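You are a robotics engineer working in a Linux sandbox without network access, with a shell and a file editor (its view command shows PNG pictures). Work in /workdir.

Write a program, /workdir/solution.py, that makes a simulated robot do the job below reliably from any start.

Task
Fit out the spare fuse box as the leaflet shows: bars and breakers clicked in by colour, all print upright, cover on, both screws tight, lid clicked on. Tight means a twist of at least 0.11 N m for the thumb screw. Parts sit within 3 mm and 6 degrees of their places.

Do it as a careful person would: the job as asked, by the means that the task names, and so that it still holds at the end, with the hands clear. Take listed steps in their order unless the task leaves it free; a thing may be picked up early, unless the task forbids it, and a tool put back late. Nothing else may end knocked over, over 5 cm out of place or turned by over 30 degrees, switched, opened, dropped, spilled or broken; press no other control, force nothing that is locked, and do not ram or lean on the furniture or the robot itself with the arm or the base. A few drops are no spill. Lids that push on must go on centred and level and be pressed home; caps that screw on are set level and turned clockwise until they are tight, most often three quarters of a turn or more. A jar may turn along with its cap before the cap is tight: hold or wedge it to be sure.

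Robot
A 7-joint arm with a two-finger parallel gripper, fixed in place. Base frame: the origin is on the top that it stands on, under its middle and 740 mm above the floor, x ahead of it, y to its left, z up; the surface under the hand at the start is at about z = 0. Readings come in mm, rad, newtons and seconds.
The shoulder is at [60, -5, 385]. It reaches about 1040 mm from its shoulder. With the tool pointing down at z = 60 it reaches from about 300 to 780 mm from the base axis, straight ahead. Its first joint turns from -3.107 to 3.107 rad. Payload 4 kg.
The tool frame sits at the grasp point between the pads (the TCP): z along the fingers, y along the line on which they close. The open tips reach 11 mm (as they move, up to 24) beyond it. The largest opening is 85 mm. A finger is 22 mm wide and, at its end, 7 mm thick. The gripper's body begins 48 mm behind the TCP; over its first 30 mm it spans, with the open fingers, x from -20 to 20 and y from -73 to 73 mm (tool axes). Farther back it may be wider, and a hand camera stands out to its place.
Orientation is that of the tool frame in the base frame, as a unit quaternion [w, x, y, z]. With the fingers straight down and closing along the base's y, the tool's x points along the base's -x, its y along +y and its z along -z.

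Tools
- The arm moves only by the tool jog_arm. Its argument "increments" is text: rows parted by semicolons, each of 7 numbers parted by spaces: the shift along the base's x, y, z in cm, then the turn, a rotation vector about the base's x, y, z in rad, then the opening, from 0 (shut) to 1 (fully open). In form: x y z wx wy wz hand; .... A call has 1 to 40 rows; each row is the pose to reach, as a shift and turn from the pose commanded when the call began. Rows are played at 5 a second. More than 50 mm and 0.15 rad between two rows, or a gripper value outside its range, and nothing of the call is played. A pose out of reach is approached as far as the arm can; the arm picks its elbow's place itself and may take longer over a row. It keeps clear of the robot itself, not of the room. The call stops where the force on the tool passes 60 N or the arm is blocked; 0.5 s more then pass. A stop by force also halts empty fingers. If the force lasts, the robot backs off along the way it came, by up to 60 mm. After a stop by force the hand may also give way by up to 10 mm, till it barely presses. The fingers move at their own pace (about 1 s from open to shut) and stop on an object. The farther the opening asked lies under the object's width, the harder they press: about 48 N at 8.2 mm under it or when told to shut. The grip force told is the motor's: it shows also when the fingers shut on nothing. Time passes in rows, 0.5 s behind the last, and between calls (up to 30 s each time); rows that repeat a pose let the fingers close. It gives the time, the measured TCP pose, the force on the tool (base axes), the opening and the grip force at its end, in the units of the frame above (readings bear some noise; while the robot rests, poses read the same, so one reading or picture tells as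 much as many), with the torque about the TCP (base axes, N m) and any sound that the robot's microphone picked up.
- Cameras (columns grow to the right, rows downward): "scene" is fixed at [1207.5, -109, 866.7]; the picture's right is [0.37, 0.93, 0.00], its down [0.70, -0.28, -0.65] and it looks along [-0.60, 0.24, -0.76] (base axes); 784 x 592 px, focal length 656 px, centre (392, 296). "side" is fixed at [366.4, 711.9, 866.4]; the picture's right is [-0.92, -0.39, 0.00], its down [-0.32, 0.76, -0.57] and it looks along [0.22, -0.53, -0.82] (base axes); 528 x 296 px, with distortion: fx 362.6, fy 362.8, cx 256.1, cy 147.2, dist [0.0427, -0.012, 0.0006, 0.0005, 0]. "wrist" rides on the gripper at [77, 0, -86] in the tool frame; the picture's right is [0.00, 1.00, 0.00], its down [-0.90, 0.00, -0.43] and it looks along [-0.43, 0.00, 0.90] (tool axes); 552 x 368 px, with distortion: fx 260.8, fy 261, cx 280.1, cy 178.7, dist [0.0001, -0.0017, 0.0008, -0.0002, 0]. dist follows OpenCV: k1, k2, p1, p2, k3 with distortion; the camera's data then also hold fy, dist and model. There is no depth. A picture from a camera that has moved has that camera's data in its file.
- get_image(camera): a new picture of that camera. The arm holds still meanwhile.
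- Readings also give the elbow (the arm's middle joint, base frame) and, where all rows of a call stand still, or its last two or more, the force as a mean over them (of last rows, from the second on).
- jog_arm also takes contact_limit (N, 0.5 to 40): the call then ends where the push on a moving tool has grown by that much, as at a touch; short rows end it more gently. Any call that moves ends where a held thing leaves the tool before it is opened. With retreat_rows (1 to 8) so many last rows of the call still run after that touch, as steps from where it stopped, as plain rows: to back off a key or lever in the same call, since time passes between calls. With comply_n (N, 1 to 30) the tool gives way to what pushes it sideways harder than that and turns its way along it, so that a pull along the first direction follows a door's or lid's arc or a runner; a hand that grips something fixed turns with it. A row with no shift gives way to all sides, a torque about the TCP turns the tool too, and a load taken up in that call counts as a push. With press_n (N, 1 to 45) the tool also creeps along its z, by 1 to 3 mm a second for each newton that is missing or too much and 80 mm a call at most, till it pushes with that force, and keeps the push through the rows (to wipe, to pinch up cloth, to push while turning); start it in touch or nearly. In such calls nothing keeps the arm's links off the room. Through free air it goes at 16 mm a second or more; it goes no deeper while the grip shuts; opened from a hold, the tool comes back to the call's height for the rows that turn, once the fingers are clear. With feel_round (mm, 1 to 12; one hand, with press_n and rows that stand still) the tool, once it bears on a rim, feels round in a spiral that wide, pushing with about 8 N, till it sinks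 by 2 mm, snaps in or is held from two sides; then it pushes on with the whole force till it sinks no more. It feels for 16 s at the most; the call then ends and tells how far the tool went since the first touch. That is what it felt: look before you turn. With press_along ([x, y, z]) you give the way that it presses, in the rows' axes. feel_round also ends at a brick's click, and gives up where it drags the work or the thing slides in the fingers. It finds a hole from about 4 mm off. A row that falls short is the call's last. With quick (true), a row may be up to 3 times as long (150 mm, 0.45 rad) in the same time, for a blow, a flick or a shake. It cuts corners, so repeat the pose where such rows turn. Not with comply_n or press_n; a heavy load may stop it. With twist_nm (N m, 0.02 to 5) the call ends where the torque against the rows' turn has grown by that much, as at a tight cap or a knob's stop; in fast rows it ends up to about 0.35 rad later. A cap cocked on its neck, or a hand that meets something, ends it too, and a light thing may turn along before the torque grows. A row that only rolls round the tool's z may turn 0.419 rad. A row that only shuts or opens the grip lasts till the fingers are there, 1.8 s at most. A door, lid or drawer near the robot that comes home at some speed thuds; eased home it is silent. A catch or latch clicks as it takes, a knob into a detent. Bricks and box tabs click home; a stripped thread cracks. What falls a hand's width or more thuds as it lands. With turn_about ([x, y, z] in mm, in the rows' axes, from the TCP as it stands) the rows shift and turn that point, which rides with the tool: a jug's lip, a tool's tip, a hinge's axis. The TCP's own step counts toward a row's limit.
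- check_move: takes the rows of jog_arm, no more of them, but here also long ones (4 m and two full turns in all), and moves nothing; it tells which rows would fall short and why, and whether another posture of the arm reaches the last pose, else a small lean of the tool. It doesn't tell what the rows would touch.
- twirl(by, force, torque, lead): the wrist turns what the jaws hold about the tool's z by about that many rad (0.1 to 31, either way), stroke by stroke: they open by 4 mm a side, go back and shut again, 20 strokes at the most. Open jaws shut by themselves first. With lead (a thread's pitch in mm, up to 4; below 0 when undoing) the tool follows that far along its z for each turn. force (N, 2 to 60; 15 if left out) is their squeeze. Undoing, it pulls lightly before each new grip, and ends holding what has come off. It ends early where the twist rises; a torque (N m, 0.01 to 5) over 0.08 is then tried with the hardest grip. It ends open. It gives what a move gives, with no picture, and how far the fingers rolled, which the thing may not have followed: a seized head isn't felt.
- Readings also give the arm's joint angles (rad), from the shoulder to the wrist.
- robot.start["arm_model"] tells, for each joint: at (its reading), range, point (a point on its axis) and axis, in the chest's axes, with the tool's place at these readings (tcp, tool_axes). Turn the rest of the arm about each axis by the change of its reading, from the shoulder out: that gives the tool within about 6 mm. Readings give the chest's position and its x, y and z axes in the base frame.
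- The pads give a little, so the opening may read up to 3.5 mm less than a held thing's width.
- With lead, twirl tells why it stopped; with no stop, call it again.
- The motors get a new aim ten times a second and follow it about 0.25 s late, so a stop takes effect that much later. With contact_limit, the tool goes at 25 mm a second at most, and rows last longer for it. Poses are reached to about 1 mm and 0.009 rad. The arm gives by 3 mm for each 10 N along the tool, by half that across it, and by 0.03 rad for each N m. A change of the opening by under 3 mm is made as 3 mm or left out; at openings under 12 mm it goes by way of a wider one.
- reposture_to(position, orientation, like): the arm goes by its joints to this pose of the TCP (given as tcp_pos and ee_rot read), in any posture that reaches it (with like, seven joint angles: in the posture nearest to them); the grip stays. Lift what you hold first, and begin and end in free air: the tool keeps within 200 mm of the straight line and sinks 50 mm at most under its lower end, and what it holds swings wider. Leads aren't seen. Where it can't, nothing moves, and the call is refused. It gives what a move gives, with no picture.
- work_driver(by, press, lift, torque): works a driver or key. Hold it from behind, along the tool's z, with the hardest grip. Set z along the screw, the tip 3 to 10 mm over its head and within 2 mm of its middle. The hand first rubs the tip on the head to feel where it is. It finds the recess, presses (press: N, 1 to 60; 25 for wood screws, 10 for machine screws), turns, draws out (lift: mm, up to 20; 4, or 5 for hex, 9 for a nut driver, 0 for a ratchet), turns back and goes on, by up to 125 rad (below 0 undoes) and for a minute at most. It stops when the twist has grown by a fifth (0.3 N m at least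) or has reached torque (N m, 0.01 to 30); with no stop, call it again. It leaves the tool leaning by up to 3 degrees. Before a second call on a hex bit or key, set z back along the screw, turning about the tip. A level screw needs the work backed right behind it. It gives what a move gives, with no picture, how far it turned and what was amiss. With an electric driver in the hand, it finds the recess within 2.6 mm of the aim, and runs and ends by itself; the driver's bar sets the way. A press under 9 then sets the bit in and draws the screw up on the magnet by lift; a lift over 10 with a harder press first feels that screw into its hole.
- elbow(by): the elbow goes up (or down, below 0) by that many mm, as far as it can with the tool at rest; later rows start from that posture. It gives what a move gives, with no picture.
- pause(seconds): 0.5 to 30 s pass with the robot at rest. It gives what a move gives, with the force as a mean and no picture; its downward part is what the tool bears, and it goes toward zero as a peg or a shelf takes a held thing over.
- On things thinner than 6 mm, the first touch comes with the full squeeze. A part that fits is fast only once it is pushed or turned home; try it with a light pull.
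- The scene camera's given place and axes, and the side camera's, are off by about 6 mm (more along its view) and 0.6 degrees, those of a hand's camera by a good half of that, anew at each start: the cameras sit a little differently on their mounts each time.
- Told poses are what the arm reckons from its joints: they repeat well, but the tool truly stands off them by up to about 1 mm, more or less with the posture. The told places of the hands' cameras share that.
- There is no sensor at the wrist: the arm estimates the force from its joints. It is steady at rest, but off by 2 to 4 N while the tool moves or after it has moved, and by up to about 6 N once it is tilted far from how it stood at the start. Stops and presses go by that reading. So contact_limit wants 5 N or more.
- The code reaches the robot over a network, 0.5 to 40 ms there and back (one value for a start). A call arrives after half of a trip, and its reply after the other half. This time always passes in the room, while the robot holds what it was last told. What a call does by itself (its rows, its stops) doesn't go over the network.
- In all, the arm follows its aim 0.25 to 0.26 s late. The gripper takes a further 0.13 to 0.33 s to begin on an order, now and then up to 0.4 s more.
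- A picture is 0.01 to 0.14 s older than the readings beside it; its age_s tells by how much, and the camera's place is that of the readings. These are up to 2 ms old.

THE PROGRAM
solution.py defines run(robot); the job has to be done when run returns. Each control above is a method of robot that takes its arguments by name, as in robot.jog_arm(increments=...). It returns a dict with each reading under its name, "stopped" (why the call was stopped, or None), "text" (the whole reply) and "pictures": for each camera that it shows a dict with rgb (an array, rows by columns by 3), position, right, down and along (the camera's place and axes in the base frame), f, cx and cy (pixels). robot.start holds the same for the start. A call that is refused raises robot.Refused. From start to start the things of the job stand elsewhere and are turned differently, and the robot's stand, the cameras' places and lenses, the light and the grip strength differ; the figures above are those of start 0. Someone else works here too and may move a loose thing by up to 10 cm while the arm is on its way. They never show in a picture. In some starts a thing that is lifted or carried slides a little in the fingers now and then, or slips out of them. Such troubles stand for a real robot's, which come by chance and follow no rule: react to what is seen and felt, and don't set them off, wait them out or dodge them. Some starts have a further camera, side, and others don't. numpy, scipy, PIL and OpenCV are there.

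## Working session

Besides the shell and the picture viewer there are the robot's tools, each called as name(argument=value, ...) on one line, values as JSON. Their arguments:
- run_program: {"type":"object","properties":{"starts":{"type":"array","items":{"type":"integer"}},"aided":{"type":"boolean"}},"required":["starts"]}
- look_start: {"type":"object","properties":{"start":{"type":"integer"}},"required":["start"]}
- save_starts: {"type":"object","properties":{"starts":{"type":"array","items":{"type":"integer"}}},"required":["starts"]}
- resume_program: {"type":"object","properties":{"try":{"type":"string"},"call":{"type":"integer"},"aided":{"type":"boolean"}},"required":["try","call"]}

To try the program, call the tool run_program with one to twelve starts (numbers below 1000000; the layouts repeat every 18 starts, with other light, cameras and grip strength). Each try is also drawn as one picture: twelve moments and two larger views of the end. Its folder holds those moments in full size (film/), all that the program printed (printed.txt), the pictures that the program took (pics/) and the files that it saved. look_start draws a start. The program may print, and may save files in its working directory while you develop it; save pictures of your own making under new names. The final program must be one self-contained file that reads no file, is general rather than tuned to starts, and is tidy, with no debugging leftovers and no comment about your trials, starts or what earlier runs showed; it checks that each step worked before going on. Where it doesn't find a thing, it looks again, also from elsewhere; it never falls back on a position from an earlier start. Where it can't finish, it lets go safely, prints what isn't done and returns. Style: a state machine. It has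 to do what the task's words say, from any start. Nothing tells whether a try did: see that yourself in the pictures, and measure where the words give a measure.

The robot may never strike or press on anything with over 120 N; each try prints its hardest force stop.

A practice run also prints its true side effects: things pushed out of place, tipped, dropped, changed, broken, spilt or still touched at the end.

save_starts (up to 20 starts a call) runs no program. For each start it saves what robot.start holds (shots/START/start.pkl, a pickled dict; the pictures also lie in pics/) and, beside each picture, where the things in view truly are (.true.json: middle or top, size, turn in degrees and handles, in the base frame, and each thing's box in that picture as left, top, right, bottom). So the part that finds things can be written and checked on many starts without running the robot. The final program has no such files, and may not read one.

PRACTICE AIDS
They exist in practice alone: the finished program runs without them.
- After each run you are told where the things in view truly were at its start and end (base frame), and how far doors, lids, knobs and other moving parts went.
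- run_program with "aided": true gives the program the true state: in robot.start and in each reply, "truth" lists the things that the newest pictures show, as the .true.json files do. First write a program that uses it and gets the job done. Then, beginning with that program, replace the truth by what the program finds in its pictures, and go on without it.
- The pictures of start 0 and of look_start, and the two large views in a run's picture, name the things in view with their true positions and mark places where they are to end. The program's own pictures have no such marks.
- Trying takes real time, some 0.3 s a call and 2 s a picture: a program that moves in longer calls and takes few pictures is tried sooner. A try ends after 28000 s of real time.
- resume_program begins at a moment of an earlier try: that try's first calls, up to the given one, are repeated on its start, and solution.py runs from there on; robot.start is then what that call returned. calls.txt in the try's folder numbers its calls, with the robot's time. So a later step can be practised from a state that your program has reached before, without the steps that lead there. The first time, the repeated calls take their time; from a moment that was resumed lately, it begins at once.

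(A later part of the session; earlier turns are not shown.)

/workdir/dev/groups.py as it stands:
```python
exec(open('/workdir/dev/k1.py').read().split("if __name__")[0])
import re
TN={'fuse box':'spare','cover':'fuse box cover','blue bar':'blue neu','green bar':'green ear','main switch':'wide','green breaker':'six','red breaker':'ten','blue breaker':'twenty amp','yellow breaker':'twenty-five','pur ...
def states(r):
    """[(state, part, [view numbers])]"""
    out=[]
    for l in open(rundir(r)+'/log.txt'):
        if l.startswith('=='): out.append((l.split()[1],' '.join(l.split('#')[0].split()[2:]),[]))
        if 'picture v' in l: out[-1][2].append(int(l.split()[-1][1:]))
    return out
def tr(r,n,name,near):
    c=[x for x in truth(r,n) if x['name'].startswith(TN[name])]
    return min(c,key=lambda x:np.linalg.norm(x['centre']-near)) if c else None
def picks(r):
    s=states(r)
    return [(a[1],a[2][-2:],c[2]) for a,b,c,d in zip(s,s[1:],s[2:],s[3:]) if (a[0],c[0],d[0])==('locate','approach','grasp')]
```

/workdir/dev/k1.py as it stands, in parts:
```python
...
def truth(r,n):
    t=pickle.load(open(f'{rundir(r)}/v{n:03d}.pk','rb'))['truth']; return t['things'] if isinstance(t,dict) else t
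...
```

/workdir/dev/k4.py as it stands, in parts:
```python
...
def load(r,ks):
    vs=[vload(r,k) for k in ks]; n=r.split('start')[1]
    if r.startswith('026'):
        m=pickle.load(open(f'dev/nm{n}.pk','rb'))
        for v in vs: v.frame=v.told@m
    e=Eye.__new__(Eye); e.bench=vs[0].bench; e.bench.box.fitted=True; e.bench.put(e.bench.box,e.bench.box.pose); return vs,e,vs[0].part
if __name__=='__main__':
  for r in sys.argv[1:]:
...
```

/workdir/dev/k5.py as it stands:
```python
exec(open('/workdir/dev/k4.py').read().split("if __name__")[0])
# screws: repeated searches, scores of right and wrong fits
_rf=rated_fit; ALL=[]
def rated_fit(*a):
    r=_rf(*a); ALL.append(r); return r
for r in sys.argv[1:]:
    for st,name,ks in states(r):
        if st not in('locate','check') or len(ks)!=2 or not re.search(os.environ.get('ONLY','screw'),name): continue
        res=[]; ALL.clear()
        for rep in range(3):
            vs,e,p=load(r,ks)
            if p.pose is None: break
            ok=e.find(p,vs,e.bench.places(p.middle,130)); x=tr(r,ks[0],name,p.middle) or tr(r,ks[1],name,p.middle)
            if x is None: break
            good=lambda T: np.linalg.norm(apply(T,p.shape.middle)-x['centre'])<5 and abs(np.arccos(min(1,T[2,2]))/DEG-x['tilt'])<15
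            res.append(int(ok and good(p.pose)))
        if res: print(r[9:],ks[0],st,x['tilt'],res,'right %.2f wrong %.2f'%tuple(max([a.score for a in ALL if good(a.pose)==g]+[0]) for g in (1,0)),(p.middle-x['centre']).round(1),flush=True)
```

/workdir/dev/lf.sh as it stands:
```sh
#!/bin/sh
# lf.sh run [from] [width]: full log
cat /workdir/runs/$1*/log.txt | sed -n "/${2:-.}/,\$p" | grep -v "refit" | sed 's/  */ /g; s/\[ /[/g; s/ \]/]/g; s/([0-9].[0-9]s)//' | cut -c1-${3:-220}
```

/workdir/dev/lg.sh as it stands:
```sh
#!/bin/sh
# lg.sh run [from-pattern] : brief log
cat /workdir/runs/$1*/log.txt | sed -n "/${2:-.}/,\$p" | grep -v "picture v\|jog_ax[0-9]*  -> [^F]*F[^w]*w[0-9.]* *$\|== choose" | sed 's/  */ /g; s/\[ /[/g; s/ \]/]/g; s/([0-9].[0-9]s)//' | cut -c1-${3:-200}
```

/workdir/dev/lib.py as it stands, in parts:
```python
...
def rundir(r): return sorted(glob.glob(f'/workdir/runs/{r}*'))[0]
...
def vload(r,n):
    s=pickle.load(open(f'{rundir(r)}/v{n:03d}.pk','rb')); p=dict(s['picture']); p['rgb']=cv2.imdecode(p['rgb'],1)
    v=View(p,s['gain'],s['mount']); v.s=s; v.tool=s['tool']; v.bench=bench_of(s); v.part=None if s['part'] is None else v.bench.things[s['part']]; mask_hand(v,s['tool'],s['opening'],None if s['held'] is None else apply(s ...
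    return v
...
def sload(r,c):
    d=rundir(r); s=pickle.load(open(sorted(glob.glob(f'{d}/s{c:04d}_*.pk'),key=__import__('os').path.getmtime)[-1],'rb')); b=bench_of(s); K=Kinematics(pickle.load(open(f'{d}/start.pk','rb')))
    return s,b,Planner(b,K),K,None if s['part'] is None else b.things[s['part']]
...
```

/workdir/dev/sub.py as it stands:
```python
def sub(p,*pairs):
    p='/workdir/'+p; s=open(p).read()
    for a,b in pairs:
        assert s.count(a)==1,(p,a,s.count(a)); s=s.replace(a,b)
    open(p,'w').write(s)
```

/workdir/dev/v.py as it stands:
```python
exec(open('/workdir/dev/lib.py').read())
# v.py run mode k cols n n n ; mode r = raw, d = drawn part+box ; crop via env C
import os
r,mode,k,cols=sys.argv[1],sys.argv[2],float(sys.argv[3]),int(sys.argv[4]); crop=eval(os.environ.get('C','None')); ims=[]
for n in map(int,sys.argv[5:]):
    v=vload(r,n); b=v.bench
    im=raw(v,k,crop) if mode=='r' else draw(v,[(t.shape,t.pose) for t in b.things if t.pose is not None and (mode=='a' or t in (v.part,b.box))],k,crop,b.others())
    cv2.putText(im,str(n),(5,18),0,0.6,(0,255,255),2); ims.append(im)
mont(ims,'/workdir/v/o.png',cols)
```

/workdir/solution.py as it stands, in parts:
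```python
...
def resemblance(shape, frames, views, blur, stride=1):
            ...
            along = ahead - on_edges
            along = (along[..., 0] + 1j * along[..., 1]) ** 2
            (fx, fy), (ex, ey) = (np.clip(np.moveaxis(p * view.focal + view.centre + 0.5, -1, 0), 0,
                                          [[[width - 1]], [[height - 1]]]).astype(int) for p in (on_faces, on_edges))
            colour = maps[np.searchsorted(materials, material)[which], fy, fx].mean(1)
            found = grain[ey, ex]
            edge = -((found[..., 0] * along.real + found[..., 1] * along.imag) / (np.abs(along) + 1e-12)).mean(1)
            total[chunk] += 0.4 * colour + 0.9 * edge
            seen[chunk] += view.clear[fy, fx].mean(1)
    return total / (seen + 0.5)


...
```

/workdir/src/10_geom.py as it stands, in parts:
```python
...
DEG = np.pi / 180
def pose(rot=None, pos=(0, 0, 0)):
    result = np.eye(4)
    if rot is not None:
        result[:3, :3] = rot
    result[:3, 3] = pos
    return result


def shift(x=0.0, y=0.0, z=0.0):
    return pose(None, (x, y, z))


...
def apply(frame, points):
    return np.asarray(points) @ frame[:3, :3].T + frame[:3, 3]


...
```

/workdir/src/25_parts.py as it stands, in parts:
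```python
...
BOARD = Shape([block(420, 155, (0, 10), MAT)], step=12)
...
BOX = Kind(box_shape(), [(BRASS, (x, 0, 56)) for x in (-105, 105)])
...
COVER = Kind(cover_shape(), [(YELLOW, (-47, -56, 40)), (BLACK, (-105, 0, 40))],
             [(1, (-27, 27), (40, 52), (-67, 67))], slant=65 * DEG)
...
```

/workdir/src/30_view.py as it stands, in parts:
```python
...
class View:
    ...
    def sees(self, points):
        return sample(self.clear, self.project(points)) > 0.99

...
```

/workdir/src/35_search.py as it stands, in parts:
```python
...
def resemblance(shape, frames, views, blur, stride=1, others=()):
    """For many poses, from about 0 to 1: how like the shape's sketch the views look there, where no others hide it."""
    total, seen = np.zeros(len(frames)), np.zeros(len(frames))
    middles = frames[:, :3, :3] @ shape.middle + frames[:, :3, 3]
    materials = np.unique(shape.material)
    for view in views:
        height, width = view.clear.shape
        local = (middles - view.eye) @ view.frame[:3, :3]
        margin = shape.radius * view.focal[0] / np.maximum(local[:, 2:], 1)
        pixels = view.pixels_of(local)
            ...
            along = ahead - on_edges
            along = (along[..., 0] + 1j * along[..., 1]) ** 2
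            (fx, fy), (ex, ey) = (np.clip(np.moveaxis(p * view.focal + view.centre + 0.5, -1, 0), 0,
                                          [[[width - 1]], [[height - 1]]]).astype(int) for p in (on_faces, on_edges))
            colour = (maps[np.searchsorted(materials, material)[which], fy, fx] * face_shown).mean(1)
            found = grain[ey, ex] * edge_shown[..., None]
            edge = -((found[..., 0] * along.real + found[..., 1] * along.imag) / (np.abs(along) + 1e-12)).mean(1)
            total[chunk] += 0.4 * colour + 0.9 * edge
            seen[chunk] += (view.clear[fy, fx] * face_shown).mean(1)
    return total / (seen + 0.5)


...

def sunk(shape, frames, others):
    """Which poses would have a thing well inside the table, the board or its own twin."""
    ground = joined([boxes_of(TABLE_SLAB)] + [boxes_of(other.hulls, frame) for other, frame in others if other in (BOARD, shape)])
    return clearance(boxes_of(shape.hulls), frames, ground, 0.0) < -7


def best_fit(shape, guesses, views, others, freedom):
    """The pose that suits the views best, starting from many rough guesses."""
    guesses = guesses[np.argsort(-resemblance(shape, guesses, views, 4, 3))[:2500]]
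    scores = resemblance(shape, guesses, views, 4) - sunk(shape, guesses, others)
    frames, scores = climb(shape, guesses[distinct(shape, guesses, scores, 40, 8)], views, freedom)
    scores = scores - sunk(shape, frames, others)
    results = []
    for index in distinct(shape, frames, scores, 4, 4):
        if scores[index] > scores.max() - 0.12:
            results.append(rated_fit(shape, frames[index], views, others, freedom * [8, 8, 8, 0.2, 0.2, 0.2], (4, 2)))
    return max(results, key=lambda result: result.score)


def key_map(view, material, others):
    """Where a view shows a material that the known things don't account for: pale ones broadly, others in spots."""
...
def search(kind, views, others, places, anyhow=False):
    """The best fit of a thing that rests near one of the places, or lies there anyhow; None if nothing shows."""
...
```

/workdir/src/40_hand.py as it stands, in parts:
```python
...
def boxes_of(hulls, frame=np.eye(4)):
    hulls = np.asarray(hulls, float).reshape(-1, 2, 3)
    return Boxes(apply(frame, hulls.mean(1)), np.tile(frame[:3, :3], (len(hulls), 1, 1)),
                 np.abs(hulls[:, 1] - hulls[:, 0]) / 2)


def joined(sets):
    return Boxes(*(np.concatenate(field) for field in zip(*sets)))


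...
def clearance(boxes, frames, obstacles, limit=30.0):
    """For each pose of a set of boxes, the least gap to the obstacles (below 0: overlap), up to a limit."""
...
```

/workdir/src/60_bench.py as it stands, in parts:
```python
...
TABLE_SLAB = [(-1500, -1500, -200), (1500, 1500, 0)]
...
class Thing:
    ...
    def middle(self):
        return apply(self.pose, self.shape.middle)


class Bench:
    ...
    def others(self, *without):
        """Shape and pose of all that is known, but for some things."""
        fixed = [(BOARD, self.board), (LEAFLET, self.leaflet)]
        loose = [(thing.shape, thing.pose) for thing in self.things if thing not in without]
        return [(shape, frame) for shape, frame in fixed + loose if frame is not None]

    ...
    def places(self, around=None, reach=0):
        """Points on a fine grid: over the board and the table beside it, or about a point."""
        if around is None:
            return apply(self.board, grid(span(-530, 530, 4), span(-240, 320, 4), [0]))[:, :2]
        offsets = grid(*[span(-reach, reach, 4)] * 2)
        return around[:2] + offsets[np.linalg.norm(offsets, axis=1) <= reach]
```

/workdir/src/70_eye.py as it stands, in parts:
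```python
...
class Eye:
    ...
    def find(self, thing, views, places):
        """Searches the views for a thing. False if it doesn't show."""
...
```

View /workdir/v/o.png

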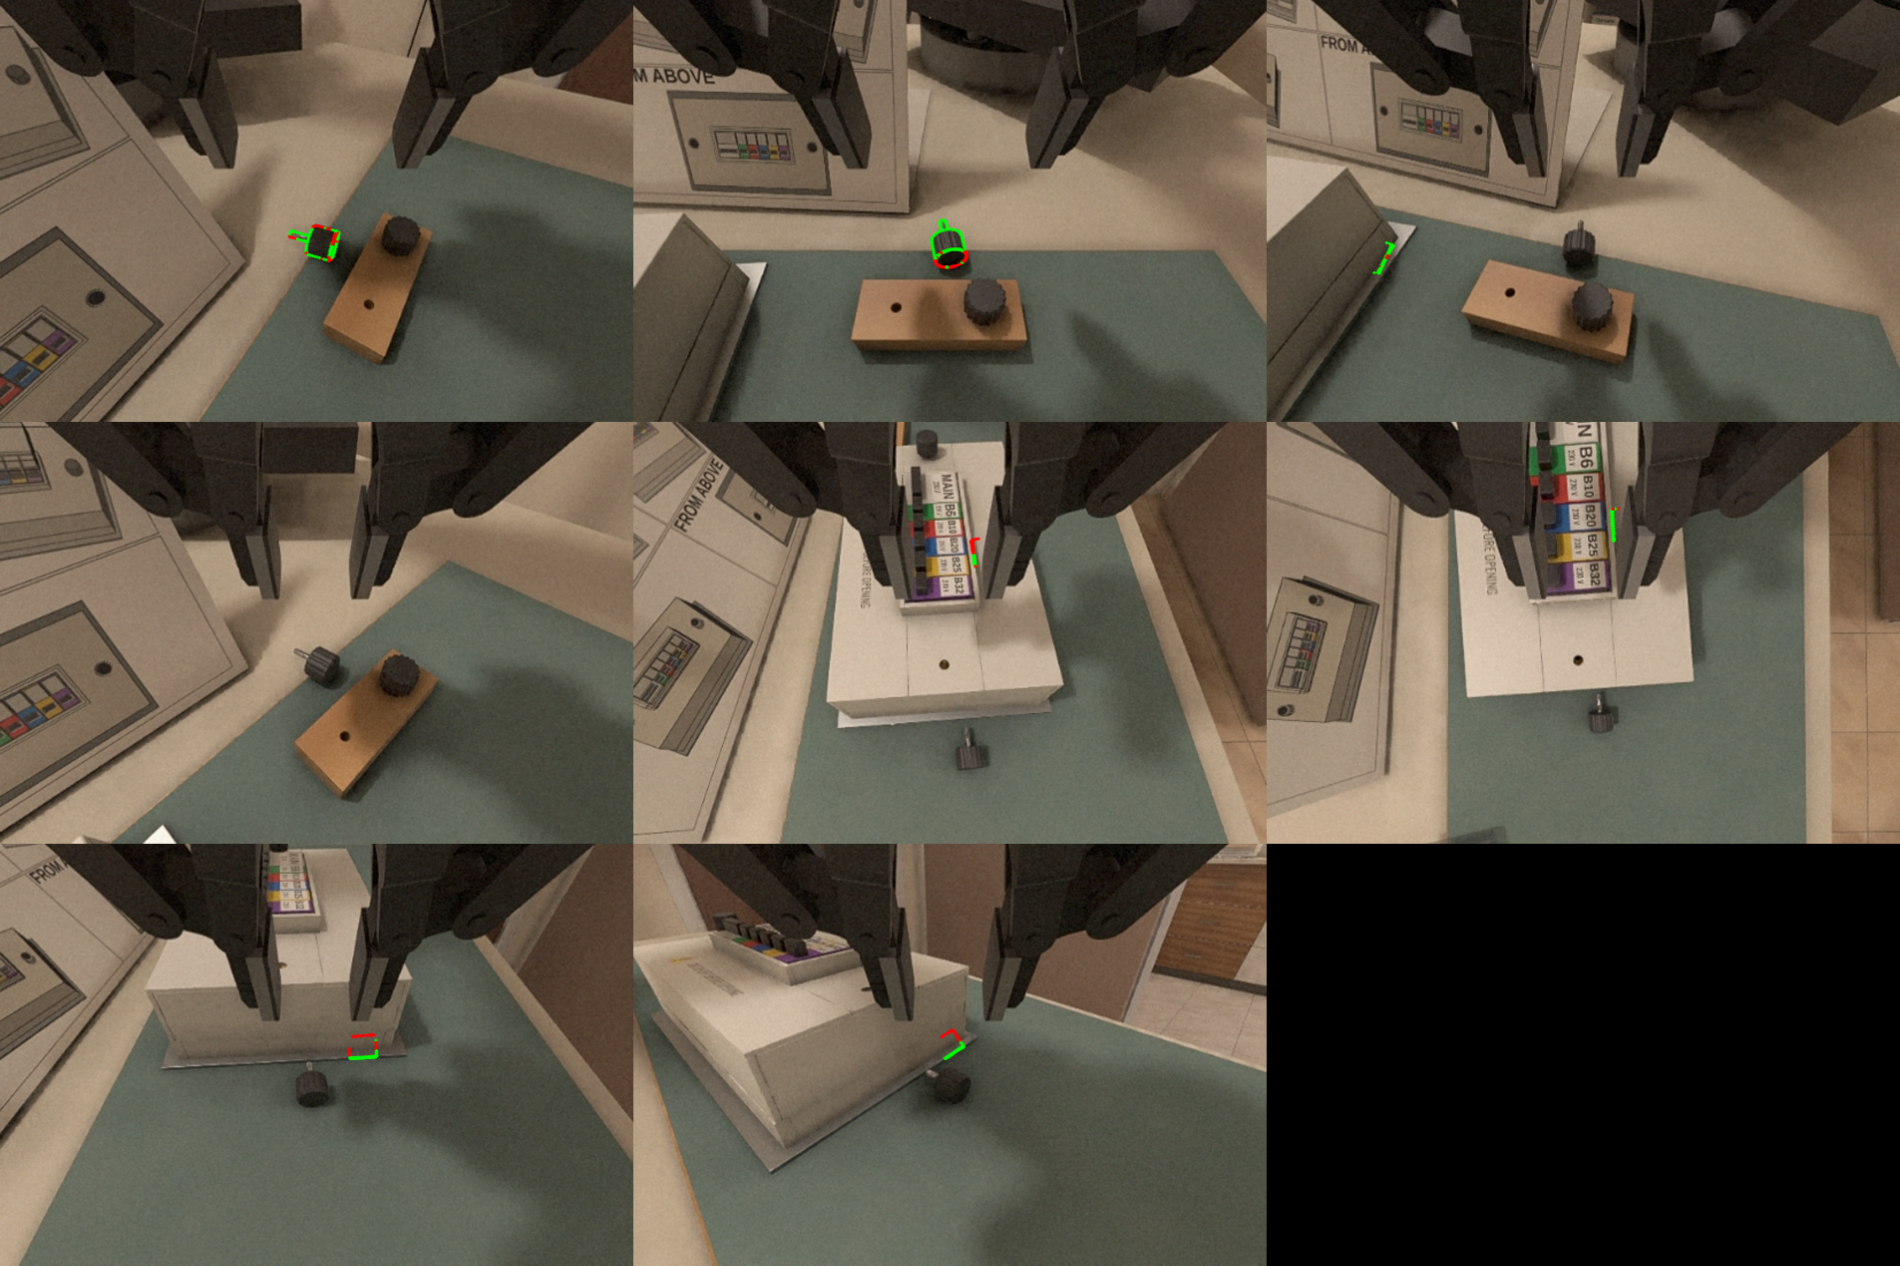

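```bash
cd /workdir; export OMP_NUM_THREADS=1 OPENBLAS_NUM_THREADS=1; cat > /tmp/e.py <<'E'
exec(open('/workdir/dev/sub.py').read())
sub('src/35_search.py',("(view.clear[fy, fx] * face_shown).mean(1)","view.clear[fy, fx].mean(1)"),
("how like the shape's sketch the views look there, where no others hide it.","how like the shape's sketch the views look there; what others hide counts nothing."),
('''    """Which poses would have a thing well inside the table, the board or its own twin."""
    ground = joined([boxes_of(TABLE_SLAB)] + [boxes_of(other.hulls, frame) for other, frame in others if other in (BOARD, shape)])
    return clearance(boxes_of(shape.hulls), frames, ground, 0.0) < -7
''','''    """Which poses would have a thing well inside the table or the board, or its bulk inside the box or its own twin."""
    ground, solid = (joined([boxes_of(TABLE_SLAB)] + [boxes_of(other.hulls, frame) for other, frame in others if other in shapes])
                     for shapes in ([BOARD], [BOX.shape, COVER.shape, shape]))
    bulk = shape.hulls[np.ptp(shape.hulls, axis=1).prod(1).argmax()]
    return (clearance(boxes_of(shape.hulls), frames, ground, 0.0) < -7) | (clearance(boxes_of(bulk), frames, solid, 0.0) < -6)
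'''))
E
python3 /tmp/e.py
(python3 dev/k5.py 026_start3 026_start0 > /tmp/a.txt 2>&1 &) ; python3 dev/k5.py 026_start4 026_start10 026_start14; sleep 10; cat /tmp/a.txt;  dev/lg.sh 026_start0 "== locate right screw" 200 | grep -v "refit\|track" | head -40
```

```text
4 122 locate 90 [1, 1, 1] right 0.75 wrong 0.64 [-1.  -0.3  0.2]
4 129 locate 90 [1, 1, 1] right 0.74 wrong 0.00 [ 0.3  0.2 -0.1]
4 138 check 0 [1, 1, 1] right 0.82 wrong 0.63 [-0.2  0.7  1.1]
4 140 locate 0 [1, 1, 1] right 0.58 wrong 0.48 [0.9 0.2 0. ]
4 143 locate 0 [1, 1, 1] right 0.62 wrong 0.46 [ 0.8 -0.2  0.3]
4 152 check 0 [1, 1, 1] right 0.81 wrong 0.71 [-0.7  0.4 -0.2]
10 132 locate 90 [1, 1, 1] right 0.77 wrong 0.65 [ 0.1 -0.2 -0.4]
10 141 check 0 [1, 1, 1] right 0.83 wrong 0.72 [ 1.1 -0.3  0.4]
10 143 locate 90 [1, 1, 1] right 0.63 wrong 0.58 [ 0.8  0.4 -0.5]
10 150 locate 90 [1, 1, 1] right 0.65 wrong 0.58 [ 1.4  0.5 -0.2]
10 159 check 0 [1, 1, 1] right 0.80 wrong 0.72 [ 1.6  2.8 -1.6]
14 115 locate 90 [1, 1, 1] right 0.59 wrong 0.56 [ 0.8 -1.3  1.6]
14 121 locate 90 [1, 1, 1] right 0.68 wrong 0.59 [-0.5 -1.8 -0.1]
14 130 check 0 [1, 1, 1] right 0.76 wrong 0.65 [-0.2 -0.3 -1. ]
14 132 locate 0 [1, 1, 1] right 0.62 wrong 0.36 [ 1.8 -2.   1. ]
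14 141 check 0 [1, 1, 1] right 0.87 wrong 0.65 [ 0.7 -0.6 -0.6]
3 147 locate 90 [1, 1, 1] right 0.60 wrong 0.45 [ 1.5 -1.2 -0.5]
3 154 locate 90 [1, 1, 1] right 0.73 wrong 0.68 [ 0.9 -1.9 -0.8]
3 163 check 0 [1, 1, 1] right 0.74 wrong 0.68 [ 1.3 -1.2 -0.9]
3 165 locate 90 [1, 1, 1] right 0.69 wrong 0.56 [ 1.5 -2.9 -0.1]
3 174 check 90 [1, 1, 1] right 0.67 wrong 0.59 [ 0.5 -1.8 -0.8]
3 176 locate 90 [1, 1, 1] right 0.72 wrong 0.55 [ 0.5 -1.6 -0.2]
3 185 check 90 [1, 1, 1] right 0.72 wrong 0.60 [ 0.3 -1.9 -0.9]
0 172 locate 90 [1, 1, 1] right 0.59 wrong 0.00 [ 0.9  0.2 -0.2]
0 177 locate 90 [0, 1, 0] right 0.51 wrong 0.54 [ 4.4  4.8 -9.6]
0 182 locate 90 [1, 1, 1] right 0.53 wrong 0.50 [ 0.9 -0.2 -0.3]
0 187 locate 90 [1, 1, 1] right 0.52 wrong 0.51 [ 0.6 -0.1 -0.3]
0 192 locate 90 [1, 1, 1] right 0.53 wrong 0.48 [ 0.8 -0.2 -0.5]
0 201 check 0 [1, 1, 1] right 0.75 wrong 0.69 [-1.1  2.  -2. ]
0 203 locate 0 [1, 1, 1] right 0.61 wrong 0.43 [ 1.7 -0.5  0.4]
0 214 check 0 [0, 0, 0] right 0.00 wrong 0.48 [120.8 -50.    4.5]
0 216 locate 90 [1, 1, 1] right 0.56 wrong 0.48 [ 0.5  0.4 -0.6]
0 223 locate 90 [0, 1, 1] right 0.60 wrong 0.59 [ 0.3 -0.8 -0.3]
0 232 check 0 [1, 1, 1] right 0.84 wrong 0.74 [ 0.9 -0.5 -0.7]
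== locate right screw #604 t=1017 real=1421
 #605 t=1019 elbowx1 by=15.006984957313875 -> [464.3 146.6 170.3] F[0. -0.3 -0.8] w29.2 
 find right screw True [302.5 231.4 13.7] rpy [-5.5 18.4 -56.] moved [-6.22 5.24 0.36] 74.5deg 
== reach right screw #609 t=1022 real=1427
 plan final=True w=19.2 tool [-9. 0. 42.1] rpy [180. 0. 0.] lean 19>0 goal [608.9 19.6 64.2] rpy [-0. -0. -41.2] 
== approach right screw #610 t=1032 real=1441
 #612 t=1035 jog_ax5 conta=7.0 -> [310.1 224.3 91.] F[-0.1 0.6 -1.2] w29.2 
 #614 t=1037 jog_ax4 conta=7.0 -> [306.6 228.2 56.] F[1. -1. -2.2] w29.2 
== grasp right screw #615 t=1037 real=1447
 in_hand TRUE [11.7 -0.5 27.2] err [-3. 0.5 -0.3] tilt 0/19 0.49 n71 intool moved [-0.33 0.01 -0.13] 0.1deg inbox [-264.6 -42.5 63.] rpy [-0.6 18.7 2.8] 
== bring right screw #618 t=1041 real=1453
 in_hand TRUE [11.5 0.4 26.8] err [-2.5 -0.6 0.] tilt 18/0 0.46 n71 intool moved [-0.02 -0.2 -0.12] 0.1deg inbox [105.2 0.6 91.6] rpy [-0.2 0.2 -0.2] 
 #621 t=1046 jog_ax3 conta=7.0 -> [601.2 25.4 122.4] F[-0.3 -0.7 -0.6] w19.6 
 in_hand TRUE [11.6 -0. 27.4] err [-2.6 0.1 -0.4] tilt 19/0 0.47 n71 intool moved [-0.07 0.05 -0.02] 0.1deg inbox [105.2 -0.1 68.5] rpy [0.5 -0.1 -0.3] 
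== seat right screw #622 t=1046 real=1463
 #624 t=1050 jog_ax11 conta=7.0 -> [601.3 26.1 113.4] F[-0.5 -0.1 0.4] w19.6 stopped in row 7: the force on the tool changed by as much a 
 #625 t=1067 jog_ax5 press=8 feel_=4 -> [601.7 31.7 110.] F[0. -1.4 4.] w19.6 ['the tool went since the first touch: [0.1, 5.8, -3.3]']
!! TROUBLE right screw it does not go into its place
== bring right screw #626 t=1069 real=1515
 in_hand TRUE [13.6 0.4 25.8] err [-4.4 -0.4 1.3] tilt 36/0 0.34 n71 intool moved [0.09 0.06 0.09] 0.2deg inbox [104.9 -0. 91.7] rpy [-0.3 0.3 -0.] 
 #629 t=1072 jog_ax3 conta=7.0 -> [601.6 26.4 123.3] F[-0.2 -0.1 -1.2] w19.6 
 in_hand TRUE [13.4 -0.5 26.3] err [-4.3 0.4 0.8] tilt 36/0 0.43 n71 intool moved [0.1 -0. 0.06] 0.1deg inbox [105.2 -0.2 69.1] rpy [-0.1 -0.2 -0.1] 
== seat right screw #630 t=1072 real=1520
 #632 t=1076 jog_ax11 conta=7.0 -> [602.1 26.1 110.2] F[0.2 -1.4 0.1] w19.6 stopped in row 9: the force on the tool changed by as much a 
 #633 t=1091 jog_ax5 press=8 feel_=4 -> [606.4 20. 103.7] F[0.1 -1.2 0.2] w19.6 stopped in row 5: it sank and bears again, or is held from t ['the tool went since the first touch: [3.7, -6.3, -6.6]']
 in_hand TRUE [14.7 0.2 23.6] err [-5.8 -0.1 3.4] tilt 51/0 0.45 n71 intool moved [-0.12 0.11 -0.] 0.2deg inbox [112.4 -2.1 49.7] rpy [0. 0. -1.9] 
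== press right screw #634 t=1091 real=1562
== check right screw #637 t=1096 real=1569
 find right screw True [643.7 8.7 20.1] rpy [90.3 88.7 50.3] moved [35.03 -11.91 -44.63] 90.0deg 
!! TROUBLE right screw it has not stayed in its place
== locate right screw #641 t=1098 real=1573
 find right screw True [644. 8.7 21.9] rpy [90. 79.2 48.9] moved [0.31 0.02 1.82] 9.6deg 
== reach right screw #645 t=1103 real=1578
 plan final=False w=19.2 tool [-22.1 0. 21.5] rpy [180. -90. 0.] lean 11>0 goal [675.6 -45.6 19.5] rpy [36.5 90. -53.5] 
== approach right screw #646 t=1113 real=1592
 #648 t=1116 jog_ax5 conta=7.0 -> [660.2 -6.2 78.4] F[2. -0.6 -1.3] w29.2 
 #650 t=1119 jog_ax4 conta=7.0 -> [659.4 -4.9 44.5] F[1. 0.5 0.2] w29.2 
== grasp right screw #651 t=1119 real=1598
 in_hand TRUE [-6.5 0.1 24.3] err [-0.2 -0.3 -1.8] tilt 90/90 0.44 n84 intool moved [-0.34 -0.22 -0.23] 0.1deg inbox [138.7 15.3 69.5] rpy [-133. 89.7 -133.3] 
== set_down right screw #654 t=1122 real=1604
```

```bash
cd /workdir; export OMP_NUM_THREADS=1 OPENBLAS_NUM_THREADS=1; cat > /tmp/e.py <<'E'
exec(open('/workdir/dev/sub.py').read())
sub('src/35_search.py',("def sunk(shape, frames, others):","def sunk(shape, frames, others, depth=7.0):"),
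("ground, 0.0) < -7)","ground, 0.0) < -depth)"),
("    return max(results, key=lambda result: result.score)\n\n\ndef key_map","    return max(results, key=lambda result: result.score - 0.2 * sunk(shape, result.pose, others, 3.0)[0])\n\n\ndef key_map"))
E
python3 /tmp/e.py
cat > dev/k6.py <<'E'
exec(open('/workdir/dev/k4.py').read().split("if __name__")[0])
# screws: locate views against locate + approach views
_rf=rated_fit; ALL=[]
def rated_fit(*a):
    r=_rf(*a); ALL.append(r); return r
for r in sys.argv[1:]:
    S=states(r)
    for a,b,c in zip(S,S[1:],S[2:]):
        if (a[0],c[0])!=('locate','approach') or len(c[2])<2 or not re.search(os.environ.get('ONLY','screw'),a[1]): continue
        out=''
        for ks,reach in ((a[2][-2:],130),(a[2][-2:]+c[2][:2],20)):
          res=[]; ALL.clear(); t=time.time()
          for rep in range(2):
            vs,e,p=load(r,ks); p.pose=vload(r,c[2][0]).part.pose
            ok=e.find(p,vs,e.bench.places(p.middle,reach)); x=tr(r,ks[0],a[1],p.middle) or tr(r,ks[1],a[1],p.middle)
            good=lambda T: np.linalg.norm(apply(T,p.shape.middle)-x['centre'])<5 and abs(np.arccos(min(1,T[2,2]))/DEG-x['tilt'])<15
            res.append(f"{np.arccos(min(1,p.pose[2,2]))/DEG:.0f}/{np.arctan2(p.pose[1,2],p.pose[0,2])/DEG:.0f}")
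          out+=f" | {' '.join(res)} "+'%.2f %.2f'%tuple(max([q.score for q in ALL if good(q.pose)==g]+[0]) for g in (1,0))+f" {(p.middle-x['centre']).round(1)}"
        print(r[9:],ks[0],x['tilt'],out,flush=True)
E
(python3 dev/k6.py 026_start3 026_start0 > /tmp/a.txt 2>&1 &) ; python3 dev/k6.py 026_start4 026_start10 026_start14; sleep 30; cat /tmp/a.txt
```

```text
4 122 90  | 90/-93 90/-93 0.73 0.65 [-0.9 -0.3  0.3] | 90/-93 90/-93 0.79 0.00 [ 0.2 -0.1  0.2]
4 129 90  | 90/134 90/134 0.74 0.00 [ 0.3  0.2 -0.1] | 90/134 90/134 0.73 0.00 [0.6 0.2 0.1]
4 143 0  | 0/-80 0/-81 0.61 0.46 [ 0.8 -0.3  0.3] | 0/-111 0/-124 0.65 0.38 [ 0.8  0.2 -0. ]
10 132 90  | 90/110 90/110 0.76 0.00 [ 0.1 -0.3 -0.4] | 90/110 90/110 0.81 0.00 [ 0.9 -0.4  0.3]
10 143 90  | 90/3 90/3 0.63 0.56 [ 0.8  0.4 -0.5] | 90/4 90/4 0.59 0.48 [ 0.8  0.1 -0.5]
10 150 90  | 90/68 90/68 0.68 0.55 [ 1.4  0.5 -0.2] | 90/68 90/68 0.69 0.55 [1.4 0.4 0.1]
14 121 90  | 90/68 90/68 0.68 0.58 [-0.6 -1.9 -0.2] | 90/68 90/69 0.74 0.55 [-0.1 -1.8  0.1]
14 132 0  | 0/-99 0/-97 0.61 0.36 [ 1.8 -2.   1. ] | 0/-93 0/-80 0.62 0.48 [ 1.6 -1.6  0.5]
3 147 90  | 90/-34 90/-34 0.60 0.46 [ 1.5 -1.2 -0.5] | 90/-33 90/-33 0.66 0.00 [ 1.6 -1.  -0.6]
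3 154 90  | 90/135 90/135 0.73 0.00 [ 0.9 -1.9 -0.8] | 90/132 90/131 0.64 0.00 [ 1.3 -2.  -0.1]
3 165 90  | 90/143 90/143 0.69 0.56 [ 1.5 -2.9 -0.1] | 90/142 90/142 0.77 0.55 [ 1.6 -2.9  0.1]
3 176 90  | 90/123 90/123 0.71 0.45 [ 0.5 -1.6 -0.2] | 90/123 90/123 0.75 0.58 [ 0.5 -2.   0.1]
0 172 90  | 90/56 90/55 0.60 0.47 [ 0.9  0.2 -0.2] | 90/56 90/56 0.58 0.00 [ 1.1  0.1 -0.1]
0 177 90  | 90/54 90/53 0.51 0.52 [ 0.1 -0.9 -2.1] | 90/56 90/56 0.55 0.52 [ 0.9 -0.3 -0.3]
0 182 90  | 90/-46 90/56 0.51 0.51 [ 0.8 -0.3 -0.3] | 90/57 90/57 0.56 0.51 [ 1.  -0.3 -0.3]
0 187 90  | 90/53 90/54 0.51 0.50 [ 0.5 -0.1 -0.4] | 90/55 90/56 0.55 0.50 [ 0.8 -0.3 -0. ]
0 192 90  | 90/55 90/56 0.53 0.49 [ 0.8 -0.1  0. ] | 90/57 90/56 0.55 0.46 [ 1.  -0.2 -0.2]
0 203 0  | 0/-69 0/-71 0.62 0.57 [ 1.7 -0.5  0.4] | 0/-136 0/-140 0.63 0.55 [ 1.8 -0.5  0.2]
0 216 90  | 90/-40 90/-40 0.56 0.46 [ 0.5  0.5 -0.6] | 90/-41 90/-40 0.56 0.51 [ 0.5  0.5 -0.7]
0 223 90  | 90/-90 93/-89 0.61 0.59 [ 0.3 -0.6  0.5] | 90/-89 90/-89 0.57 0.56 [ 0.4 -0.5 -0.5]
```

```bash
cd /workdir; export OMP_NUM_THREADS=1 OPENBLAS_NUM_THREADS=1; dev/lf.sh 026_start0 "== locate blue bar" 230 | sed -n 1,42p | grep -v "track\|picture"; sed -n 30,40p runs/026_start0/calls.txt | cut -c1-250
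```

```text
== locate blue bar #20 t=33 real=91
 #21 t=57 elbowx1 by=16.140208631957535 -> [534.3 83.3 178.] F[-0.3 -1.2 -1.] w85.1 
 #22 t=59 jog_ax5 -> [697.1 113.8 118.1] F[-0.7 -0.2 0.2] w85.1 
 #24 t=61 jog_ax7 -> [720.9 72. 120.8] F[0.5 1. -1.3] w85.1 
 find blue bar True [703.7 89.4 18.6] rpy [90. 0. 120.2] moved [-0.29 0.14 0.11] 0.4deg 
== reach blue bar #25 t=61 real=111
 plan final=False w=23.0 tool [0. 19.9 11.5] rpy [90. 0. -0.] lean 0>0 goal [662.3 -67.1 16.] rpy [90. -0. -22.5] 
 #26 t=69 jog_ax26 -> [712.5 90. 124.9] F[0.4 -0.7 -0.9] w33.1 
 #27 t=70 jog_ax6 -> [713.4 95.6 128.] F[0. -0.8 -0.2] w33.1 
== approach blue bar #27 t=70 real=120
 #29 t=74 jog_ax5 conta=7.0 -> [713.6 95.3 72.9] F[0.8 -1.6 -0.7] w33.1 
 #31 t=76 jog_ax4 conta=7.0 -> [713.9 94.7 39.5] F[0.8 -1.5 -0.3] w33.1 
== grasp blue bar #32 t=76 real=127
 #33 t=78 jog_ax1 -> [713.9 94.6 39.5] F[1. -1.3 -0.1] w22.9 
 #34 t=80 jog_ax8 -> [713.8 95. 99.8] F[-0.2 -0.3 -1.2] w22.9 
 in_hand TRUE [1.3 -0.2 23.8] err [-1.2 0.9 -3.1] tilt 90/90 0.54 n138 intool moved [-0.13 0.68 0.37] 0.6deg inbox [131.4 115.6 66.8] rpy [90.1 -0.6 161.2] 
== set_down blue bar #35 t=80 real=132
 #36 t=86 jog_ax25 -> [660.5 -78. 77.1] F[-2.8 0. 17.6] w22.9 
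!! TROUBLE blue bar the arm was held up
== recover blue bar #36 t=86 real=139
 #37 t=88 jog_ax8 -> [658.7 -77.8 126.4] F[0.8 -0.8 -0.5] w22.9 
 #38 t=90 jog_ax7 -> [570.4 79. 266.3] F[0.8 -1.7 -0.4] w22.9 
 #40 t=93 jog_ax14 -> [519.6 46.9 265.3] F[0.6 -0.5 -0.6] w22.9 
 find fuse box True [529.9 89. 11.9] rpy [-0. 0. -41.1] moved [0.39 0.08 -0.18] 0.1deg 
 in_hand TRUE [0.8 -0.7 21.3] err [-0.8 0.1 -1.2] tilt 96/90 0.53 n138 intool moved [-0.29 -0.61 -0.17] 0.3deg inbox [30.6 -33.1 233.2] rpy [89.7 -0.3 -63.5] 
== set_down blue bar #42 t=93 real=155
 #43 t=101 jog_ax26 -> [532.1 219.6 131.5] F[1.1 -0.5 -0.5] w22.9 
 #44 t=104 jog_ax14 -> [499.6 328.8 65.4] F[0.2 -1.3 -1.7] w22.9 
 in_hand TRUE [0.7 -0.3 21.4] err [-0.9 0.7 -1.6] tilt 96/90 0.48 n138 intool moved [-0.24 1. -0.36] 0.3deg inbox [-181. 149.7 33.6] rpy [90. 0. 175.9] 
30 73.6 s get_image
31 76.0 s jog_arm
32 76.0 s get_image
33 77.8 s jog_arm
34 79.9 s jog_arm
35 80.0 s get_image
36 85.6 s jog_arm
37 87.7 s jog_arm
38 89.7 s jog_arm
39 89.7 s get_image
40 93.1 s jog_arm
```

```bash
cd /workdir; export OMP_NUM_THREADS=1 OPENBLAS_NUM_THREADS=1; cat > /tmp/e.py <<'E'
exec(open('/workdir/dev/k4.py').read().split("if __name__")[0])
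s,b,P,K,p=sload('026_start0',35)
T=json.load(open(glob.glob('shots/0/pics/*scene*.true.json')[0])); T=T['things'] if isinstance(T,dict) else T
for t in b.things: print(t.name, None if t.pose is None else (t.middle.round(), round(np.arccos(min(1,t.pose[2,2]))/DEG)))
for x in T: print(x['name'][:20],x.get('centre'),x.get('tilt'))
E
python3 /tmp/e.py; grep -n "find " runs/026_start0/log.txt | head -16 | cut -c1-150
```

```text
fuse box (array([529.,  89.,  42.]), 0)
screw holder (array([324., 211.,  20.]), 0)
blue bar (array([715.,  96.,  79.]), 90)
green bar (array([565., 254.,  19.]), 90)
main switch (array([630., 188.,  30.]), 90)
green breaker (array([321., 341.,  50.]), 0)
red breaker (array([416., 246.,  50.]), 0)
blue breaker (array([435., 385.,  50.]), 0)
yellow breaker (array([369., 293.,  50.]), 0)
purple breaker (array([388., 432.,  50.]), 0)
cover (array([814., -50.,  39.]), 0)
left screw (array([290., 178.,  23.]), 90)
right screw (array([309., 226.,  28.]), 0)
lid (array([ 707., -197.,   21.]), 0)
spare fuse box [529.0, 89.0, 39.0] 0
fuse box cover [813.0, -49.0, 36.0] 0
blue neutral bar [713.0, 95.0, 16.0] 90
green earth bar [565.0, 254.0, 16.0] 90
wide main switch mod [630.0, 189.0, 28.0] 90
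six amp breaker [320.0, 342.0, 48.0] 0
ten amp breaker [416.0, 246.0, 48.0] 0
twenty amp breaker [435.0, 385.0, 48.0] 0
twenty-five amp brea [368.0, 294.0, 48.0] 0
thirty-two amp break [387.0, 433.0, 48.0] 0
thumb screw [289.0, 178.0, 20.0] 90
thumb screw [308.0, 226.0, 27.0] 0
smoked lid [706.0, -196.0, 20.0] 0
fuse box leaflet [352.0, -85.0, 133.0] 0
yellow t-shirt [630.0, -475.0, 22.0] None
19:   find fuse box True [528.7  89.2  15.4] rpy [  0.   -0.1 -41.1]  (2.9s)
27:   find cover True [813.8 -49.7  12.7] rpy [ -0.    0.  135.1]  (3.4s)
29:   find purple breaker True [387.8 432.3  12.4] rpy [ -0.   -0.  135.4]  (1.2s)
31:   find yellow breaker True [368.8 293.   12.3] rpy [  0.   -0.  134.9]  (1.9s)
33:   find blue breaker True [434.9 384.8  12.6] rpy [ -0.   -0.  134.9]  (1.6s)
35:   find red breaker True [416.1 245.8  12.2] rpy [ -0.   -0.1 134.9]  (1.5s)
37:   find green breaker True [320.5 341.1  12.2] rpy [  0.   -0.  134.8]  (1.6s)
39:   find main switch True [604.9 160.4  30.2] rpy [-40.4 -90.  -92.2]  (4.5s)
41:   find blue bar True [704.   89.3  18.5] rpy [ 90.   -0.  120.7]  (1.3s)
43:   find green bar True [577.  252.1  19. ] rpy [ 90.    0.  -97.3]  (1.4s)
45:   find screw holder True [323.8 210.5  12.4] rpy [  0.    0.  135.4]  (0.7s)
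47:   find left screw True [281.5 166.5  23.1] rpy [-90.   81.1 -34. ]  (1.0s)
49:   find right screw True [308.6 225.9  14. ] rpy [ 0.   0.  -2.3]  (0.9s)
51:   find lid True [ 707.  -197.3   11.4] rpy [ -0.   -0.  147.9]  (0.7s)
61:   find blue bar True [703.7  89.4  18.6] rpy [ 90.    0.  120.2] moved [-0.29  0.14  0.11] 0.4deg (0.4s)
97:   find fuse box True [529.9  89.   11.9] rpy [ -0.    0.  -41.1] moved [ 0.39  0.08 -0.18] 0.1deg (1.4s)
```

```bash
cd /workdir; export OMP_NUM_THREADS=1 OPENBLAS_NUM_THREADS=1; cat > /tmp/e.py <<'E'
exec(open('/workdir/dev/k4.py').read().split("if __name__")[0])
for r in ['026_start0','026_start3','026_start4','026_start10','026_start14','026_start6']:
    last={}
    for k in range(1,400):
        try: s=pickle.load(open(f'{rundir(r)}/v{k:03d}.pk','rb'))
        except FileNotFoundError: break
        part=Bench().things[s['part']].name
        for x in truth(r,k):
            n=x['name']
            if 'centre' not in x or 'thumb' in n: continue
            c=np.array(x['centre'])
            if n in last and np.linalg.norm(c-last[n][1])>6 and (not n.startswith(TN[part]) or s['held'] is None and last[n][2]==(part,True) and c[2]<60 and np.linalg.norm(c-last[n][1])<120) and last[n][3]!=n: print(r[9:],n[:18],'v',last[n][0],k,last[n][1],c,'while',part)
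            last[n]=(k,c,(part,s['held'] is None),n if n.startswith(TN[part]) and s['held'] is not None else None)
E
python3 /tmp/e.py; python3 dev/v.py 026_start0 r 1.1 3 15 16 17
```

```text
0 fuse box cover v 10 11 [813. -49.  36.] [781. -89.  36.] while blue bar
```

View /workdir/v/o.png

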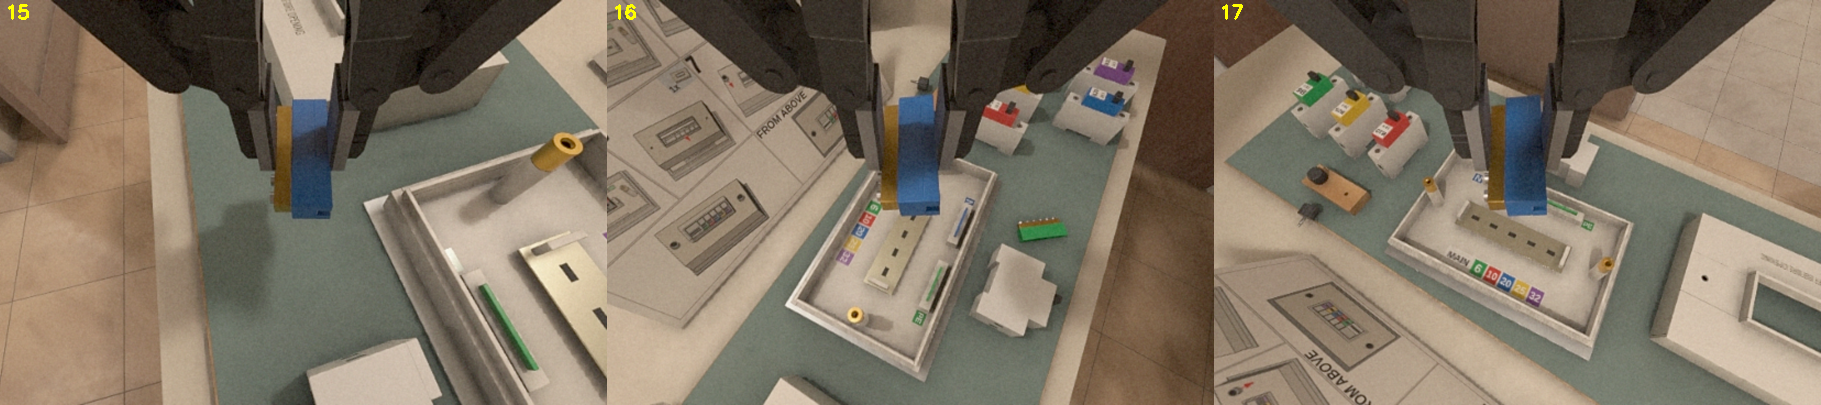

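```bash
cd /workdir; export OMP_NUM_THREADS=1 OPENBLAS_NUM_THREADS=1; cat > dev/k7.py <<'E'
exec(open('/workdir/dev/k4.py').read().split("if __name__")[0])
rows=[]; t0=time.process_time(); n=0
for r in sys.argv[1:]:
    for st,name,ks in states(r):
        if st not in('locate','set_down') or not ks: continue
        ks=ks[-2:]; vs,e,p=load(r,ks); n+=1
        for t in e.bench.things:
            if t is p or t.pose is None or t.fitted and t is not e.bench.anchor: continue
            o=e.bench.others(t)
            share=max(v.sees(apply(t.pose,t.shape.edge_points[::5])).mean() for v in vs)
            if share<.15: continue
            a=rated_fit(t.shape,t.pose,vs,o,[3,3,1,.01,.01,.03],(4,2))
            ang=np.random.rand()*6.3
            b=rated_fit(t.shape,shift(40*np.cos(ang),40*np.sin(ang))@t.pose,vs,o,[3,3,1,.01,.01,.03],(4,2))
            rows.append((r,ks[0],t.name,share,a.count,a.score,b.count,b.score))
print((time.process_time()-t0)/n); pickle.dump(rows,open(f'/tmp/k7_{sys.argv[1]}.pk','wb'))
E
(python3 dev/k7.py 026_start3 026_start0 > /tmp/a.txt 2>&1 &) ; python3 dev/k7.py 026_start4 026_start10 026_start14; sleep 10; cat /tmp/a.txt; python3 - <<'E'
import pickle,glob,numpy as np
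R=sum([pickle.load(open(f,'rb')) for f in glob.glob('/tmp/k7_*.pk')],[])
for n in sorted({r[2] for r in R}):
    for lo,hi in((.15,.5),(.5,1.1)):
        a=np.array([r[3:] for r in R if r[2]==n and lo<=r[3]<hi and r[4]>40])
        if len(a): print(f'{n:15s}',lo,len(a),'true',np.percentile(a[:,2],[0,5,20,50]).round(2),'shifted',np.percentile(a[:,4],[50,80,95,100]).round(2))
E
```

```text
0.28432928992307693
0.28320142750000005
blue breaker    0.15 8 true [0.37 0.38 0.41 0.53] shifted [0.03 0.05 0.09 0.1 ]
blue breaker    0.5 38 true [0.33 0.46 0.59 0.66] shifted [-0.04  0.03  0.1   0.14]
cover           0.15 19 true [0.03 0.08 0.25 0.45] shifted [0.08 0.19 0.26 0.35]
cover           0.5 8 true [0.31 0.35 0.43 0.61] shifted [0.2  0.27 0.31 0.33]
fuse box        0.15 33 true [0.28 0.38 0.48 0.55] shifted [0.09 0.16 0.24 0.39]
fuse box        0.5 25 true [0.38 0.43 0.54 0.63] shifted [0.18 0.24 0.29 0.36]
green bar       0.15 2 true [0.4  0.4  0.4  0.42] shifted [-0.08 -0.06 -0.05 -0.05]
green bar       0.5 13 true [0.26 0.35 0.43 0.5 ] shifted [-0.06 -0.01  0.01  0.03]
green breaker   0.15 8 true [0.34 0.36 0.38 0.4 ] shifted [0.01 0.04 0.08 0.09]
green breaker   0.5 11 true [0.2  0.28 0.37 0.47] shifted [0.01 0.03 0.14 0.23]
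left screw      0.15 2 true [0.24 0.25 0.29 0.35] shifted [-0.07 -0.03 -0.01  0.  ]
left screw      0.5 35 true [0.11 0.27 0.4  0.49] shifted [-0.03  0.    0.04  0.2 ]
lid             0.15 3 true [0.16 0.18 0.22 0.31] shifted [0.07 0.08 0.09 0.09]
lid             0.5 16 true [-0.08 -0.05  0.28  0.47] shifted [0.03 0.08 0.16 0.36]
main switch     0.15 9 true [0.37 0.38 0.42 0.46] shifted [0.06 0.09 0.12 0.13]
main switch     0.5 13 true [0.41 0.46 0.56 0.65] shifted [0.06 0.16 0.22 0.27]
purple breaker  0.15 6 true [0.35 0.35 0.38 0.52] shifted [-0.02 -0.01  0.01  0.02]
purple breaker  0.5 32 true [0.29 0.52 0.56 0.62] shifted [-0.01  0.01  0.04  0.08]
red breaker     0.15 17 true [0.19 0.22 0.34 0.39] shifted [0.   0.02 0.06 0.13]
red breaker     0.5 29 true [0.24 0.4  0.54 0.62] shifted [-0.05  0.03  0.07  0.1 ]
right screw     0.15 2 true [0.18 0.19 0.21 0.26] shifted [-0.01 -0.   -0.    0.  ]
right screw     0.5 44 true [0.19 0.32 0.42 0.48] shifted [-0.04  0.02  0.11  0.27]
screw holder    0.15 5 true [0.44 0.44 0.45 0.49] shifted [0.04 0.05 0.06 0.06]
screw holder    0.5 65 true [0.27 0.44 0.58 0.64] shifted [-0.02  0.03  0.1   0.23]
yellow breaker  0.15 6 true [0.37 0.37 0.38 0.42] shifted [0.02 0.07 0.11 0.12]
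yellow breaker  0.5 45 true [0.46 0.5  0.59 0.67] shifted [-0.05  0.01  0.11  0.14]
```

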